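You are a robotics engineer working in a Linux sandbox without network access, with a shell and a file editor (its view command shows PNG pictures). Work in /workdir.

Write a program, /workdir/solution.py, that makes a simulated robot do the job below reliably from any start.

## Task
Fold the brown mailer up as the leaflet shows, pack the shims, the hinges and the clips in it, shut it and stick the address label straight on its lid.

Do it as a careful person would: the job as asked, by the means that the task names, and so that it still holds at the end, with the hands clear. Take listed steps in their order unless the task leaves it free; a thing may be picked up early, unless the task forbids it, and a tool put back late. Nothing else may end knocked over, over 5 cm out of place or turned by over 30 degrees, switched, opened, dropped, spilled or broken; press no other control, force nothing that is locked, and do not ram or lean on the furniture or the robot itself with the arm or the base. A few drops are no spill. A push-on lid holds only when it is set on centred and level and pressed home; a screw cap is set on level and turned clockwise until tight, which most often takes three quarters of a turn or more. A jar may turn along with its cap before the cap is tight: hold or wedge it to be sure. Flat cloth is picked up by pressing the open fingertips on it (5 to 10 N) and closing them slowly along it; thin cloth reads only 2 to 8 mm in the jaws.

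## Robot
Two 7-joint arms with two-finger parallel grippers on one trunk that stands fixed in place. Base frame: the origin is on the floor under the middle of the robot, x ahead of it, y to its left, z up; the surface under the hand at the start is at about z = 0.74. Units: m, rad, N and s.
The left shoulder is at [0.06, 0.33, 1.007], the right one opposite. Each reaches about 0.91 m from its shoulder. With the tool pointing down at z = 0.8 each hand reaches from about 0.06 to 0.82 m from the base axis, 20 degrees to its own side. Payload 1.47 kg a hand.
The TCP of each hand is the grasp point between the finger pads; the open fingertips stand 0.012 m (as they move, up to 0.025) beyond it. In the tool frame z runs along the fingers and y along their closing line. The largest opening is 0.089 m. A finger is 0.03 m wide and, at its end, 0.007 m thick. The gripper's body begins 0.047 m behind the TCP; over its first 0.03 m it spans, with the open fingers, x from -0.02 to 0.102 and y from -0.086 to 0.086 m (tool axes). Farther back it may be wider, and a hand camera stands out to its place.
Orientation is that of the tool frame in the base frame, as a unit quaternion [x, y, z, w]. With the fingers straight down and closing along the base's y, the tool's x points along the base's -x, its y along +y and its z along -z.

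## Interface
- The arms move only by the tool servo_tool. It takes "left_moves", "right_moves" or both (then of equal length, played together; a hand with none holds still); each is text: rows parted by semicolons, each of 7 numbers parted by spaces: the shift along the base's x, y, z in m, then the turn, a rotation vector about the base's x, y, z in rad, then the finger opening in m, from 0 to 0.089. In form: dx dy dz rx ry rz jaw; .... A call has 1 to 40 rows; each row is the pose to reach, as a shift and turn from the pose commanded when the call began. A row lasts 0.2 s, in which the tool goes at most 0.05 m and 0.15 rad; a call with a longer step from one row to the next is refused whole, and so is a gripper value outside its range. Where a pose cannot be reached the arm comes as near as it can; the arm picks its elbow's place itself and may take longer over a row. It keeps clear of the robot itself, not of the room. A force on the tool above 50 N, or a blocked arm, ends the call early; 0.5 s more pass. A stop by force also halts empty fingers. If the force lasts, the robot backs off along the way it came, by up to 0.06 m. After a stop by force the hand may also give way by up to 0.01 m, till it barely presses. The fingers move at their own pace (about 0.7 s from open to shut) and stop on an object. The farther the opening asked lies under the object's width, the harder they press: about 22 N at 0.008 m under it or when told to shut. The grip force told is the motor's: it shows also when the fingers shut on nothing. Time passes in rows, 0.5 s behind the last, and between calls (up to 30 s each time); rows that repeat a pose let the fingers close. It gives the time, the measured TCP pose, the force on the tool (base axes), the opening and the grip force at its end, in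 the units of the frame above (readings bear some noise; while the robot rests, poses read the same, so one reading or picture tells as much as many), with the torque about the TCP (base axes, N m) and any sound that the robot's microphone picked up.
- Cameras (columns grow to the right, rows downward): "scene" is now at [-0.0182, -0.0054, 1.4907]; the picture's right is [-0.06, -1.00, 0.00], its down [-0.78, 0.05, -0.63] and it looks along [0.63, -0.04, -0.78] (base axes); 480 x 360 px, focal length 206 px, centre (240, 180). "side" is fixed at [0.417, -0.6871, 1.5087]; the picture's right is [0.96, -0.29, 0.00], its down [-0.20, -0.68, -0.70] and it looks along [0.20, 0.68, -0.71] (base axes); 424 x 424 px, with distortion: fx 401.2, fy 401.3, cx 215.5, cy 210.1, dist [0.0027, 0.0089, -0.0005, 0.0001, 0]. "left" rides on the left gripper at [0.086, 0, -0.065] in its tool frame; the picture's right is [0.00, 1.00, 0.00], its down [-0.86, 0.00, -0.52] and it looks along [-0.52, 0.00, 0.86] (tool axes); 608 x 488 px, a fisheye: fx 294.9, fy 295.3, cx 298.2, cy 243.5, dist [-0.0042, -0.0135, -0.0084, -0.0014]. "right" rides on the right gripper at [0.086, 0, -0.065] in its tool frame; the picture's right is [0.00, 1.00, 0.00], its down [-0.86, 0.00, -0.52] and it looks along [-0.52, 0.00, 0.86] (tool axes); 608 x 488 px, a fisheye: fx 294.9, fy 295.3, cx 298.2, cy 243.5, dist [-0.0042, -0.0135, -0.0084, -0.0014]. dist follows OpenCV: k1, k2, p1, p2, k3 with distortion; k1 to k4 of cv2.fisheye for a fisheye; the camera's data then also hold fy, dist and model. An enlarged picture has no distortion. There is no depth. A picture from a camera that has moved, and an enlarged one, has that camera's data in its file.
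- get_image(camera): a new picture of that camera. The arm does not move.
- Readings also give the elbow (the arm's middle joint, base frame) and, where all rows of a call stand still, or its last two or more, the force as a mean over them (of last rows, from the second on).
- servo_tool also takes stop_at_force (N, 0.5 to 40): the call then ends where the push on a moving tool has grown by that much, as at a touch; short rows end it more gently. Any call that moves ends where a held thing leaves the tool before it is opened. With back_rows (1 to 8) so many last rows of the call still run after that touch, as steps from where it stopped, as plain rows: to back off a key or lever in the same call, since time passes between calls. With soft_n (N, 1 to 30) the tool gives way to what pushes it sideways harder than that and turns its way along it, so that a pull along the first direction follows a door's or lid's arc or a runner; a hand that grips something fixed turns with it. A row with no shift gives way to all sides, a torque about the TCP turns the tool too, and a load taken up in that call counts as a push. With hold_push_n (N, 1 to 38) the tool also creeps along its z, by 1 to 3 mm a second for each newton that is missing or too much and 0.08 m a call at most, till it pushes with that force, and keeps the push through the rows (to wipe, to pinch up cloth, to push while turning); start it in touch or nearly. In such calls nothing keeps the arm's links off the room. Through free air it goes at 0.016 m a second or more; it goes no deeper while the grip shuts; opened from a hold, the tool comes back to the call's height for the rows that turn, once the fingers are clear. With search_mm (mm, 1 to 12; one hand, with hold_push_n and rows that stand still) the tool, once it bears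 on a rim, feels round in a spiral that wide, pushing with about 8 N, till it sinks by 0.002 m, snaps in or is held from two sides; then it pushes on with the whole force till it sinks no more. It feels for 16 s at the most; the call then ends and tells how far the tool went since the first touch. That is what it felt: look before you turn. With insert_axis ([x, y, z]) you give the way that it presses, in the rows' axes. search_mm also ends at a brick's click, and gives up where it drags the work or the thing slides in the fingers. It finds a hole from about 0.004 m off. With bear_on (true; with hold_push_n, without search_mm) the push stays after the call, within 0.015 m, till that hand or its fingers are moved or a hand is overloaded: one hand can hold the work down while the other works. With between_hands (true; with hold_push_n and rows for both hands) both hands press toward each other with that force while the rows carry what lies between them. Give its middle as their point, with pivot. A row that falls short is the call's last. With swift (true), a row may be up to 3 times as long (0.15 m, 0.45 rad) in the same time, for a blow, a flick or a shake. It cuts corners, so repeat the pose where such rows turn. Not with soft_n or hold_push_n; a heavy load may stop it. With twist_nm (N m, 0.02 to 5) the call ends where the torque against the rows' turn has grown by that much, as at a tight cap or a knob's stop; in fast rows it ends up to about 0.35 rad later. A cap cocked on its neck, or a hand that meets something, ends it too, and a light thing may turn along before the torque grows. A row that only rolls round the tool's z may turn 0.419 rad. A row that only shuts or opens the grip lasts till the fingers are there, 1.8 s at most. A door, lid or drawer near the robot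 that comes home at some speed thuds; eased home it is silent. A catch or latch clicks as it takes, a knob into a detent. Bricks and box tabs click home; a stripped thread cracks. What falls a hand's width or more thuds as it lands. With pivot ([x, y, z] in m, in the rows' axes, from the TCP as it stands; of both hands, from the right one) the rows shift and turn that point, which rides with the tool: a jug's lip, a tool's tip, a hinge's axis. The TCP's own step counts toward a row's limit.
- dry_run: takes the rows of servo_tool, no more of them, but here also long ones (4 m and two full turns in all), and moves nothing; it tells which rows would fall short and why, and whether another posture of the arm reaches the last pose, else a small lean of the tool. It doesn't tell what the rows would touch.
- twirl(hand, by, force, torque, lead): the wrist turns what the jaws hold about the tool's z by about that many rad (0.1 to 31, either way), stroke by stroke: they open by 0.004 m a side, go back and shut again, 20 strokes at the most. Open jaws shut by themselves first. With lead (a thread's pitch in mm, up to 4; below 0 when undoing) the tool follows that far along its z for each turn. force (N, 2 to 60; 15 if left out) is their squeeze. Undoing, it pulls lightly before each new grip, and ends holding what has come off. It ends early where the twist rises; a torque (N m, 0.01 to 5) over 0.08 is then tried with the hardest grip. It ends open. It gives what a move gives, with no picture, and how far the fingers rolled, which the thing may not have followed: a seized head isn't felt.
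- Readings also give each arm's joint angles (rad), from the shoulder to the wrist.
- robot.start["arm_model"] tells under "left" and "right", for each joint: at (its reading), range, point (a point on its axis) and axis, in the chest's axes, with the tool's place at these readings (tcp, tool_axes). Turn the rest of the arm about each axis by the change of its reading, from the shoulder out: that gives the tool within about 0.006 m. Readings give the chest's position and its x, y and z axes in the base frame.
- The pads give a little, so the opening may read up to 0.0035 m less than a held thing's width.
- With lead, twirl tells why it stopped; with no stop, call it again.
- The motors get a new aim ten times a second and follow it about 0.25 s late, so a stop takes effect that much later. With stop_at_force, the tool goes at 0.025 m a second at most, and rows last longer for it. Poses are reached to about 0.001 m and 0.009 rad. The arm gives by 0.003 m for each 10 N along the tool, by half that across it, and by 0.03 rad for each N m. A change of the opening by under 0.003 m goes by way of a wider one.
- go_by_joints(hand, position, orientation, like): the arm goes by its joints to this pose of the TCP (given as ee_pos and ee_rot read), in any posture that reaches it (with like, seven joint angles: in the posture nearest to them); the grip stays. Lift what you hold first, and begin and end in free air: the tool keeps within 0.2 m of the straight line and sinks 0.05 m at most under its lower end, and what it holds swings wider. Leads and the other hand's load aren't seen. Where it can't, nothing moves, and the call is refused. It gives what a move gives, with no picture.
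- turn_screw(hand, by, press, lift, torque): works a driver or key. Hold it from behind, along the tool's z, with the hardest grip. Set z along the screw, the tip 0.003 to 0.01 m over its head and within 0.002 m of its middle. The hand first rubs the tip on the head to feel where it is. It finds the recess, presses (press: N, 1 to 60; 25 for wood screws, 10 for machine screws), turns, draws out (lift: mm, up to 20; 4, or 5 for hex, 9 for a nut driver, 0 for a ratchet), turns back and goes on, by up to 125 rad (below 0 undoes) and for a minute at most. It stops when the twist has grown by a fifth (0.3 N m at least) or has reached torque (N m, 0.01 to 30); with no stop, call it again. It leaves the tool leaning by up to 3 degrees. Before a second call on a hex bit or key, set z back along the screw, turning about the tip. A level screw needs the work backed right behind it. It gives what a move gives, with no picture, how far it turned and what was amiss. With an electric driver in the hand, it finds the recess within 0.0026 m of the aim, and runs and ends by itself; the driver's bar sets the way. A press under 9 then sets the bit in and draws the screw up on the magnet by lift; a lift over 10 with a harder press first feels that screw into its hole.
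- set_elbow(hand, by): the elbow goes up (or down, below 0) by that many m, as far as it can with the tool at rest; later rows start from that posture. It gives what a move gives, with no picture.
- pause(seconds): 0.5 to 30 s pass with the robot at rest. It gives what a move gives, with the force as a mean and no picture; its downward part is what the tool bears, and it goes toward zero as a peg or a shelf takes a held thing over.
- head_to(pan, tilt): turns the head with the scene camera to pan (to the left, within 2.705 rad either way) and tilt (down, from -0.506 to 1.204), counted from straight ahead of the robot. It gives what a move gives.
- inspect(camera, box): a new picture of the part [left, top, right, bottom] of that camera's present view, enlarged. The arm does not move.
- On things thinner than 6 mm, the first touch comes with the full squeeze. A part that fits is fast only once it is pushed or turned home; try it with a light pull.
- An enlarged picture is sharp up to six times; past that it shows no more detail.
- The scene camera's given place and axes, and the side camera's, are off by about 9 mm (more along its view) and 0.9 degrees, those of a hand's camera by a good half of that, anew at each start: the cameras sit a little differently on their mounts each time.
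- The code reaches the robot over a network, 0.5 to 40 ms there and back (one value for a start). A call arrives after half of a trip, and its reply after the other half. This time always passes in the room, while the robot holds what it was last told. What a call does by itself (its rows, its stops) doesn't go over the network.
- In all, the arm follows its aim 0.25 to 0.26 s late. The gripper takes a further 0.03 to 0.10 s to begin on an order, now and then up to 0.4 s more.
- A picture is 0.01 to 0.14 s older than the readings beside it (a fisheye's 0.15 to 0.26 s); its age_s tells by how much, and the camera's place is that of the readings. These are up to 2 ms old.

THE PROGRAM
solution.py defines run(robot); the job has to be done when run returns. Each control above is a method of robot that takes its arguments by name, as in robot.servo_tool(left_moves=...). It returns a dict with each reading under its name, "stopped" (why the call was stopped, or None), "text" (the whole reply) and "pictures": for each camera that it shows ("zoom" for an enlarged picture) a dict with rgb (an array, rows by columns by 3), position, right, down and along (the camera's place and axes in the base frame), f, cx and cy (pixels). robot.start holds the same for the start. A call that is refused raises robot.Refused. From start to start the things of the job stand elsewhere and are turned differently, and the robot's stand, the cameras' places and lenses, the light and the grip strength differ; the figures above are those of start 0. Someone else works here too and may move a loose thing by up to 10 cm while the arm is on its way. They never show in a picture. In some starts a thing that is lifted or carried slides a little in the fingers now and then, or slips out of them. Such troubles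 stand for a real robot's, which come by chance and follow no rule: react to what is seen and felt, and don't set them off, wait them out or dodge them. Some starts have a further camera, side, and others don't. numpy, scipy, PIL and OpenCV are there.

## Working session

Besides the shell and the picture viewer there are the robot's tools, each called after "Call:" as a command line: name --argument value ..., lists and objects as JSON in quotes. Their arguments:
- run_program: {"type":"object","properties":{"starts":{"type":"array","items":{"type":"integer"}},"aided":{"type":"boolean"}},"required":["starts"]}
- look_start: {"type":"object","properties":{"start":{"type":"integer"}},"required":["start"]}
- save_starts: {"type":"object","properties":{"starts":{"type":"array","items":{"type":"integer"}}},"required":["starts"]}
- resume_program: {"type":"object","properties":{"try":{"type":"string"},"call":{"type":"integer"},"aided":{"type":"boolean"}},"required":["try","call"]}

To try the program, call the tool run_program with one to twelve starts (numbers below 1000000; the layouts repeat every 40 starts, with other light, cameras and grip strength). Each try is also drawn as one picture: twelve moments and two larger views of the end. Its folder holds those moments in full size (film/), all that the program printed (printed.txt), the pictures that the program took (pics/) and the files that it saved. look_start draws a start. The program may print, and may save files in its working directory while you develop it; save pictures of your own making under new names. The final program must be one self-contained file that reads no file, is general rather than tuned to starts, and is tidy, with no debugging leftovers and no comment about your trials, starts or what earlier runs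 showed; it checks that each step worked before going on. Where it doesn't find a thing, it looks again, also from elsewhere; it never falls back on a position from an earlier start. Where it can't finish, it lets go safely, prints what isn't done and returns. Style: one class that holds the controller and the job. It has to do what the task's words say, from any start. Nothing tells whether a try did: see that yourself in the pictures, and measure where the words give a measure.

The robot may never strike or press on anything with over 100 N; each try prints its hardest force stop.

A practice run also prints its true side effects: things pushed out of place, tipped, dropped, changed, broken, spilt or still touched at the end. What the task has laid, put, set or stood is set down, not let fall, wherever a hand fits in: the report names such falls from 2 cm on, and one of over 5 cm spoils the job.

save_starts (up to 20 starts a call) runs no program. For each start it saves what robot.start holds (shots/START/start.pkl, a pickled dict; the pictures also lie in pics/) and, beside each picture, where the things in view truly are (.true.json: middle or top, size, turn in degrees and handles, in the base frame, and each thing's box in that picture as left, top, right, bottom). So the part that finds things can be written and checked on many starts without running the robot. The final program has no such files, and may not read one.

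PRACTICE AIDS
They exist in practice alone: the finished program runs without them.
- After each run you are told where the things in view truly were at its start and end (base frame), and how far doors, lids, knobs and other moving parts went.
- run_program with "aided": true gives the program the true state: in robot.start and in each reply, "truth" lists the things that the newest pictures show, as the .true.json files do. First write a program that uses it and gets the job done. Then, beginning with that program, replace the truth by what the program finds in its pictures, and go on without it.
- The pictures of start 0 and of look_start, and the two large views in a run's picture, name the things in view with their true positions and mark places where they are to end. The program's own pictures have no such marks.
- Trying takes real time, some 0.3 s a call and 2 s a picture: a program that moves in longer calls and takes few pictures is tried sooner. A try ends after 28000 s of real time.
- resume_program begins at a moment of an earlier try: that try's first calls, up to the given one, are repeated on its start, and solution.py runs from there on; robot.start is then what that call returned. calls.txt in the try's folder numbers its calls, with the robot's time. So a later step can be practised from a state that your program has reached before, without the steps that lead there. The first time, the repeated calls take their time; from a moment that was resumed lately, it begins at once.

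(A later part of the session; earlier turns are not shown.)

View /workdir/tmp/chk104b.png

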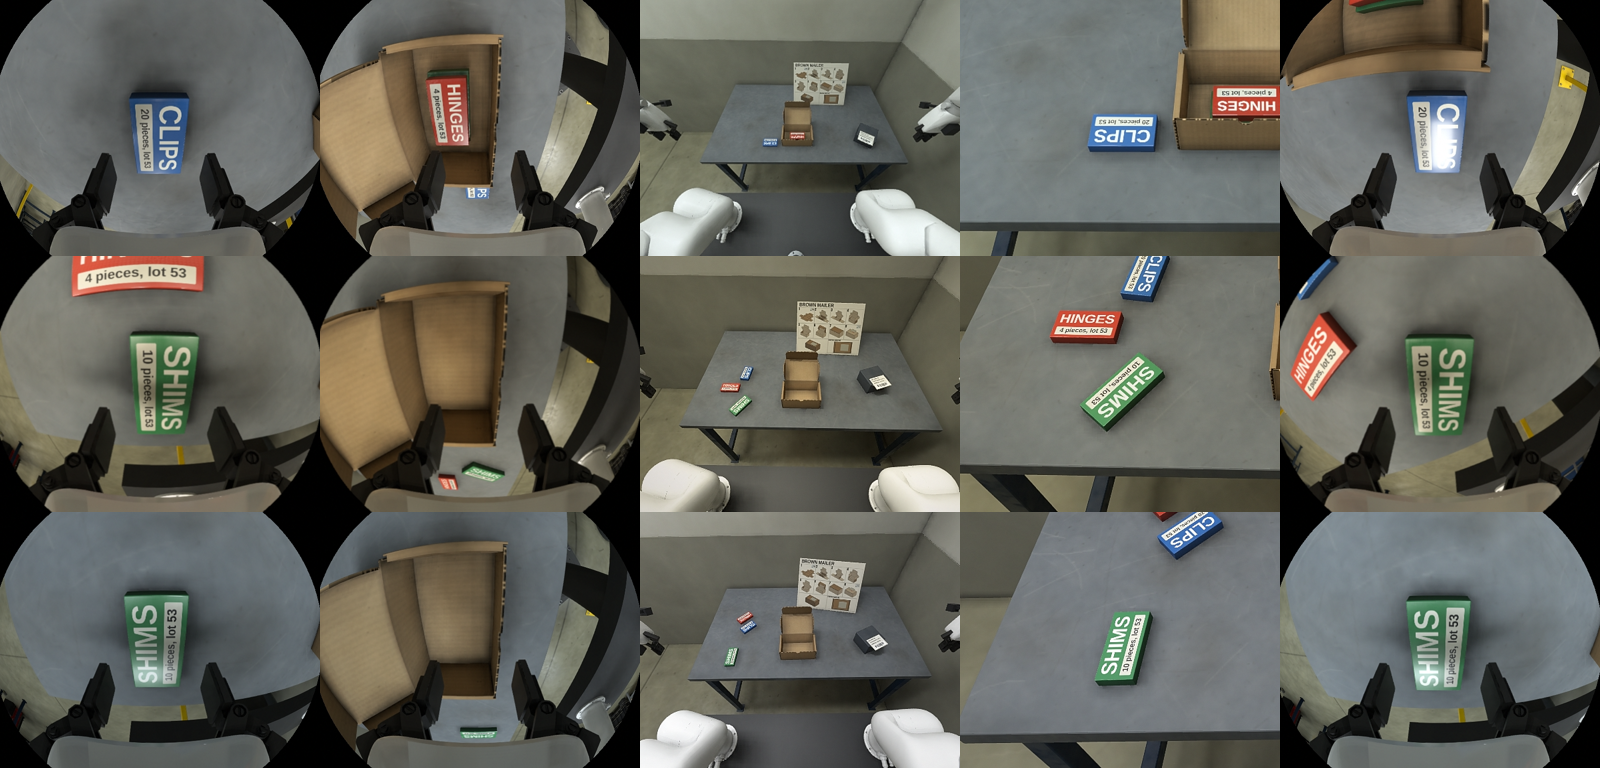

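Call:
run_program --starts '[101,121]' --aided true

```text
start 101: the program ran to its end; ended at 616 s after 406 calls; force stops 1, the hardest at 50 N; side effects: none; picture: runs/105_start101/film.png
truly, at the start (base frame, m): brown mailer middle [0.524, -0.014, 0.741], turned -117.0 degrees; shims middle [0.477, 0.334, 0.748], turned 115.0 degrees; brown mailer inside top [0.528, -0.016, 0.743], turned -117.0 degrees; hinges middle [0.61, 0.358, 0.748], turned -1.0 degrees; clips middle [0.393, 0.216, 0.748], turned -3.0 degrees; address label middle [0.549, -0.431, 0.815], turned -59.0 degrees; brown mailer right outer wall middle [0.464, -0.134, 0.741], turned to -0.0 degrees (shut 90.0, open 0.0); brown mailer right front ear middle [0.39, -0.08, 0.741], turned to -0.0 degrees (shut 90.0, open 0.0); brown mailer right wall top middle [0.446, -0.169, 0.741], turned to 0.0 degrees (shut 90.0, open 0.0); brown mailer front wall middle [0.443, 0.027, 0.741], turned to 0.0 degrees (shut 90.0, open 0.0); brown mailer right back ear middle [0.551, -0.161, 0.741], turned to 0.0 degrees (shut 90.0, open 0.0); brown mailer right inner wall middle [0.429, -0.204, 0.741], turned to 0.0 degrees (shut 90.0, open 0.0); brown mailer back wall middle [0.606, -0.055, 0.741], turned to -0.0 degrees (shut 90.0, open 0.0); brown mailer right lid wing middle [0.635, -0.197, 0.741], turned to 0.0 degrees (shut 90.0, open 0.0); brown mailer left front ear middle [0.497, 0.133, 0.741], turned to -0.0 degrees (shut 90.0, open 0.0); brown mailer left outer wall middle [0.585, 0.106, 0.741], turned to -0.0 degrees (shut 90.0, open 0.0)
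truly, at the end (base frame, m): brown mailer middle [0.572, -0.008, 0.741], turned -97.0 degrees; shims middle [0.578, -0.008, 0.751], turned 82.0 degrees; brown mailer inside top [0.576, -0.009, 0.743], turned -97.0 degrees; hinges middle [0.576, -0.009, 0.767], turned -97.0 degrees; clips middle [0.575, -0.008, 0.783], turned 82.0 degrees; address label middle [0.573, -0.032, 0.813], turned -98.0 degrees; brown mailer left wall top middle [0.584, 0.086, 0.814], turned to 90.2 degrees (shut 90.0, open 0.0); brown mailer left outer wall middle [0.584, 0.089, 0.778], turned to 89.6 degrees (shut 90.0, open 0.0); brown mailer left lid wing middle [0.585, 0.078, 0.785], turned to 89.2 degrees (shut 90.0, open 0.0); brown mailer left inner wall middle [0.583, 0.082, 0.778], turned to 89.2 degrees (shut 90.0, open 0.0); brown mailer left back ear middle [0.614, 0.082, 0.776], turned to 89.5 degrees (shut 90.0, open 0.0); brown mailer left front ear middle [0.553, 0.09, 0.776], turned to 89.5 degrees (shut 90.0, open 0.0); brown mailer lid middle [0.573, -0.009, 0.811], turned to 91.9 degrees (shut 90.0, open 0.0); brown mailer back wall middle [0.627, -0.015, 0.778], turned to 90.5 degrees (shut 90.0, open 0.0); brown mailer tuck flap middle [0.52, -0.002, 0.776], turned to 87.7 degrees (shut 90.0, open 0.0); brown mailer front wall middle [0.516, -0.001, 0.777], turned to 89.2 degrees (shut 90.0, open 0.0)
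truly, parts that move: brown mailer right outer wall turns from 90 (shut) to 0 (open) degrees: -0 at the start, -0 to 90.3 on the way, 89.6 at the end; brown mailer right front ear turns from 90 (shut) to 0 (open) degrees: -0 at the start, -29.9 to 169.3 on the way, 89.5 at the end; brown mailer right wall top turns from 90 (shut) to 0 (open) degrees: 0 at the start, -0.5 to 98.4 on the way, 87.9 at the end; brown mailer front wall turns from 90 (shut) to 0 (open) degrees: 0 at the start, 0 to 151.1 on the way, 89.2 at the end; brown mailer right back ear turns from 90 (shut) to 0 (open) degrees: 0 at the start, -21.2 to 163.3 on the way, 89.5 at the end; brown mailer right inner wall turns from 90 (shut) to 0 (open) degrees: 0 at the start, -0.4 to 109.6 on the way, 91.6 at the end; brown mailer back wall turns from 90 (shut) to 0 (open) degrees: -0 at the start, -0 to 147.4 on the way, 90.5 at the end; brown mailer right lid wing turns from 90 (shut) to 0 (open) degrees: 0 at the start, 0 to 172 on the way, 89.2 at the end

start 121: the program ran to its end; ended at 648 s after 428 calls; force stops 0; side effects: none; picture: runs/105_start121/film.png
truly, at the start (base frame, m): brown mailer middle [0.441, -0.175, 0.741], turned -66.0 degrees; shims middle [0.425, 0.213, 0.748], turned -40.0 degrees; brown mailer inside top [0.445, -0.173, 0.743], turned -66.0 degrees; hinges middle [0.705, 0.104, 0.748], turned -58.0 degrees; clips middle [0.588, 0.237, 0.748], turned -14.0 degrees; address label middle [0.498, -0.496, 0.815], turned -91.0 degrees; brown mailer front wall middle [0.358, -0.212, 0.741], turned to 0.0 degrees (shut 90.0, open 0.0); brown mailer right front ear middle [0.408, -0.321, 0.741], turned to -0.0 degrees (shut 90.0, open 0.0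); brown mailer right outer wall middle [0.496, -0.298, 0.741], turned to -0.0 degrees (shut 90.0, open 0.0); brown mailer back wall middle [0.525, -0.137, 0.741], turned to -0.0 degrees (shut 90.0, open 0.0); brown mailer left front ear middle [0.31, -0.103, 0.741], turned to -0.0 degrees (shut 90.0, open 0.0); brown mailer right wall top middle [0.513, -0.334, 0.741], turned to 0.0 degrees (shut 90.0, open 0.0); brown mailer left outer wall middle [0.386, -0.052, 0.741], turned to -0.0 degrees (shut 90.0, open 0.0); brown mailer right back ear middle [0.573, -0.247, 0.741], turned to 0.0 degrees (shut 90.0, open 0.0); brown mailer left back ear middle [0.474, -0.029, 0.741], turned to 0.0 degrees (shut 90.0, open 0.0); brown mailer right inner wall middle [0.528, -0.369, 0.741], turned to 0.0 degrees (shut 90.0, open 0.0)
truly, at the end (base frame, m): brown mailer middle [0.571, -0.006, 0.741], turned -97.0 degrees; brown mailer inside top [0.575, -0.006, 0.743], turned -97.0 degrees; hinges middle [0.575, -0.006, 0.767], turned -97.0 degrees; clips middle [0.574, -0.01, 0.783], turned -97.0 degrees; address label middle [0.572, -0.028, 0.813], turned -96.0 degrees; brown mailer left wall top middle [0.582, 0.089, 0.813], turned to 90.8 degrees (shut 90.0, open 0.0); brown mailer left outer wall middle [0.582, 0.092, 0.778], turned to 89.6 degrees (shut 90.0, open 0.0); brown mailer left lid wing middle [0.584, 0.08, 0.785], turned to 89.2 degrees (shut 90.0, open 0.0); brown mailer left inner wall middle [0.581, 0.085, 0.778], turned to 88.6 degrees (shut 90.0, open 0.0); brown mailer left back ear middle [0.612, 0.085, 0.776], turned to 89.5 degrees (shut 90.0, open 0.0); brown mailer left front ear middle [0.551, 0.092, 0.776], turned to 89.5 degrees (shut 90.0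, open 0.0); brown mailer lid middle [0.572, -0.006, 0.811], turned to 92.1 degrees (shut 90.0, open 0.0); brown mailer back wall middle [0.625, -0.013, 0.778], turned to 90.4 degrees (shut 90.0, open 0.0); brown mailer tuck flap middle [0.518, 0.0, 0.776], turned to 87.5 degrees (shut 90.0, open 0.0); brown mailer front wall middle [0.515, 0.001, 0.777], turned to 89.2 degrees (shut 90.0, open 0.0); label feeder middle [0.546, -0.498, 0.777], turned -91.0 degrees
truly, parts that move: brown mailer front wall turns from 90 (shut) to 0 (open) degrees: 0 at the start, 0 to 152.5 on the way, 89.2 at the end; brown mailer right front ear turns from 90 (shut) to 0 (open) degrees: -0 at the start, -36.7 to 170 on the way, 89.5 at the end; brown mailer right outer wall turns from 90 (shut) to 0 (open) degrees: -0 at the start, -0 to 90.3 on the way, 89.6 at the end; brown mailer back wall turns from 90 (shut) to 0 (open) degrees: -0 at the start, -0 to 148.2 on the way, 90.4 at the end; brown mailer left front ear turns from 90 (shut) to 0 (open) degrees: -0 at the start, -17.2 to 167.6 on the way, 89.5 at the end; brown mailer right wall top turns from 90 (shut) to 0 (open) degrees: 0 at the start, -0.5 to 97.5 on the way, 88 at the end; brown mailer left outer wall turns from 90 (shut) to 0 (open) degrees: -0 at the start, -0 to 90.3 on the way, 89.6 at the end; brown mailer right back ear turns from 90 (shut) to 0 (open) degrees: 0 at the start, -23.1 to 164.7 on the way, 89.5 at the end
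```

```bash
cd /workdir; cp tidy_v1.py solution.py; grep -n -B6 -A5 -E '^   ! .*force' runs/105_start101/log.txt | cut -c1-230 | head -90; echo; for s in 101 121; do echo == $s; grep -E '^##' runs/105_start$s/log.txt | tr '\n' ';'; echo; done
```

```text
19-   see hinges 1.00 [610, 358, -1] err 1.1 -0.2 0.0
20-   see clips 1.00 [385, 465, 45] err 0.1 0.8 0.1
21-   see blank 0.73 [524, -14, -117] err 0.3 -0.5 0.3
22-notch t82 l 152.6 72.4 2.0 0 -0 -0 F[0,0,0] J[0.3,0.9,-0.3] b(-0,-0 y-0 t0)
23-slide [(0.2, np.float64(0.1), [0, 1, 2]), (0.2, np.float64(1.5), [-1, -1, 1])] t85  b(-3,-1 y-0 t0)
24-slide [(np.float64(0.2), np.float64(0.1), [0, 1, 4]), (np.float64(-0.2), np.float64(0.0), [0, -1, 3])] t88  b(-3,1 y0 t0)
25:   ! [] stopped in row 5 (right hand): the force on the tool changed by as muc 
26-slide [(np.float64(0.2), np.float64(0.0), [0, -1, 1]), (np.float64(-0.2), np.float64(0.2), [1, -2, 3])] t90  b(8,5 y0 t0)
27-   see blank 1.00 [493, -4, -90] err -0.6 -0.6 -0.2
28-   see shims 1.00 [468, 379, 180] err 0.5 0.4 0.2
29-   see hinges 1.00 [610, 358, -1] err 1.1 -0.3 -0.0
30-   see clips 1.00 [385, 465, 45] err 0.1 0.7 0.1
--
33-touch t121 l -21.4 -127.2 0.4 -175 0 0 F[0,-3,0] J[0.4,0.6,-2.5] b(-1,-0 y0 t0)
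34-lift 4.2 t124 l -20.8 -125.6 11.0 -176 -12 -0 F[-1,-4,0] J[0.7,0.4,-2.8] b(-1,2 y0 t3) B=3
35-swung 0.00 t128 l -20.5 -4.1 163.7 -181 -25 14 F[0,-1,1] J[0.6,0.4,-3.0] b(-1,29 y0 t58) B=58 F=34
36-press t144 r 208.6 -0.7 6.3 90 -15 -0 F[-5,-4,28] J[0.7,0.6,1.2] b(-1,2 y0 t0)
37-   see strips 0.82 [494, -4, -90] err 0.1 -0.0 -0.4
38-## raise_backl call 113
39:   ! [] stopped in row 9 (right hand): the force on the tool passed its limit  
40-press t154 r 210.0 0.6 5.8 90 -15 0 F[1,-1,30] J[0.7,0.5,1.2] b(2,-0 y-1 t0) B=16
41-ramp t156 l 59.6 251.2 17.6 -90 -50 0 F[0,0,0] J[1.3,1.3,-2.0] b(3,-0 y-1 t0) B=17
42-hard t163 l 41.8 10.4 36.5 -90 -0 2 F[3,5,32] J[0.3,0.7,-1.2] b(2,-0 y-1 t0) B=145 RBE=-13 LBE=-13 F=18
43-hard t163 l 41.9 8.7 34.2 -90 -0 2 F[2,4,35] J[0.3,0.7,-1.2] b(2,-0 y-1 t0) B=147 LBE=-21 RBE=-21 F=18
44-   see strips 0.82 [494, -6, -91] err -0.2 -0.6 0.3

== 101
## fold_walls call 84;## raise_backl call 113;## fold_back_earl call 126;## raise_frontl call 131;## fold_front_earl call 140;## fold_back_earr call 159;## fold_front_earr call 168;## fold_sides call 175;## raise_sider call 186;## raise_sidel call 217;## fold_lid call 243;## crease_tuckl call 259;## pack call 269;## close call 308;## stick_label call 328;
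== 121
## fold_walls call 103;## raise_backl call 132;## fold_back_earl call 140;## raise_frontl call 145;## raise_frontl call 154;## fold_front_earl call 162;## fold_back_earr call 179;## fold_front_earr call 188;## fold_sides call 195;## raise_sider call 205;## raise_sidel call 240;## fold_lid call 264;## crease_tuckl call 281;## pack call 291;## close call 330;## stick_label call 350;
```

```bash
cd /workdir; for p in "103_start101 105_start101" "104_start121 105_start121"; do for r in $p; do echo "$r: $(ls runs/$r/pics | grep png | sort -n | sed 's/.png//' | awk -F_ '{printf "%s%s ", $1+0, substr($2,1,1)}')"; done; done
```

```text
103_start101: 0l 0r 0s 0s 6s 7z 8z 12l 14r 18l 20r 24l 26r 31s 32z 33z 34z 35z 36z 40l 52s 53z 54z 55z 56z 60l 72s 73z 74z 75z 76z 79z 95s 96z 97z 98z 99z 120z 132z 148z 154z 165z 174z 179z 186z 202z 212z 217z 224z 262z 298z 317z 320l 329l 334l 343l 347l 357l 361z 378r 382z 390z 393r 424z 425z 432l 460l 
105_start101: 0l 0r 0s 0s 6s 7z 8z 11l 14r 17l 20r 23l 26r 31s 32z 33z 34z 35z 36z 40l 52s 53z 54z 55z 56z 60l 72s 73z 74z 75z 76z 79z 96s 97z 98z 99z 100z 122z 134z 151z 157z 167z 173z 179z 195z 205z 211z 219z 252z 290z 309z 312l 322l 326l 336l 340l 349l 353z 371r 374z 383z 386r 416z 417z 424l 453l 
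104_start121: 0l 0r 0s 0s 6s 7z 8z 11l 14r 17l 20r 23l 26r 31s 32z 33z 34z 35z 36z 40l 52s 53z 54z 55z 56z 59l 71s 72z 73z 74z 75z 79l 92s 93z 94z 95z 96z 98z 117s 118z 119z 120z 121z 123z 139s 140z 141z 142z 143z 167z 178z 192z 198z 208z 217z 223z 228z 242z 252z 256z 263z 296z 331z 349z 353l 362l 366l 376l 380l 390l 394z 411r 414z 423z 426r 456z 457z 464l 492l 
105_start121: 0l 0r 0s 0s 6s 7z 8z 11l 14r 17l 20r 23l 26r 31s 32z 33z 34z 35z 36z 40l 52s 53z 54z 55z 56z 59l 71s 72z 73z 74z 75z 79l 91s 92z 93z 94z 95z 97z 116s 117z 118z 119z 120z 140z 152z 163z 169z 179z 188z 194z 199z 213z 223z 228z 236z 273z 309z 328z 331l 341l 345l 355l 359l 368l 373z 390r 393z 402z 405r 435z 436z 443l 471l 
```

```bash
cd /workdir; cmp solution.py tidy_v1.py && echo tidy
```

```text
tidy
```

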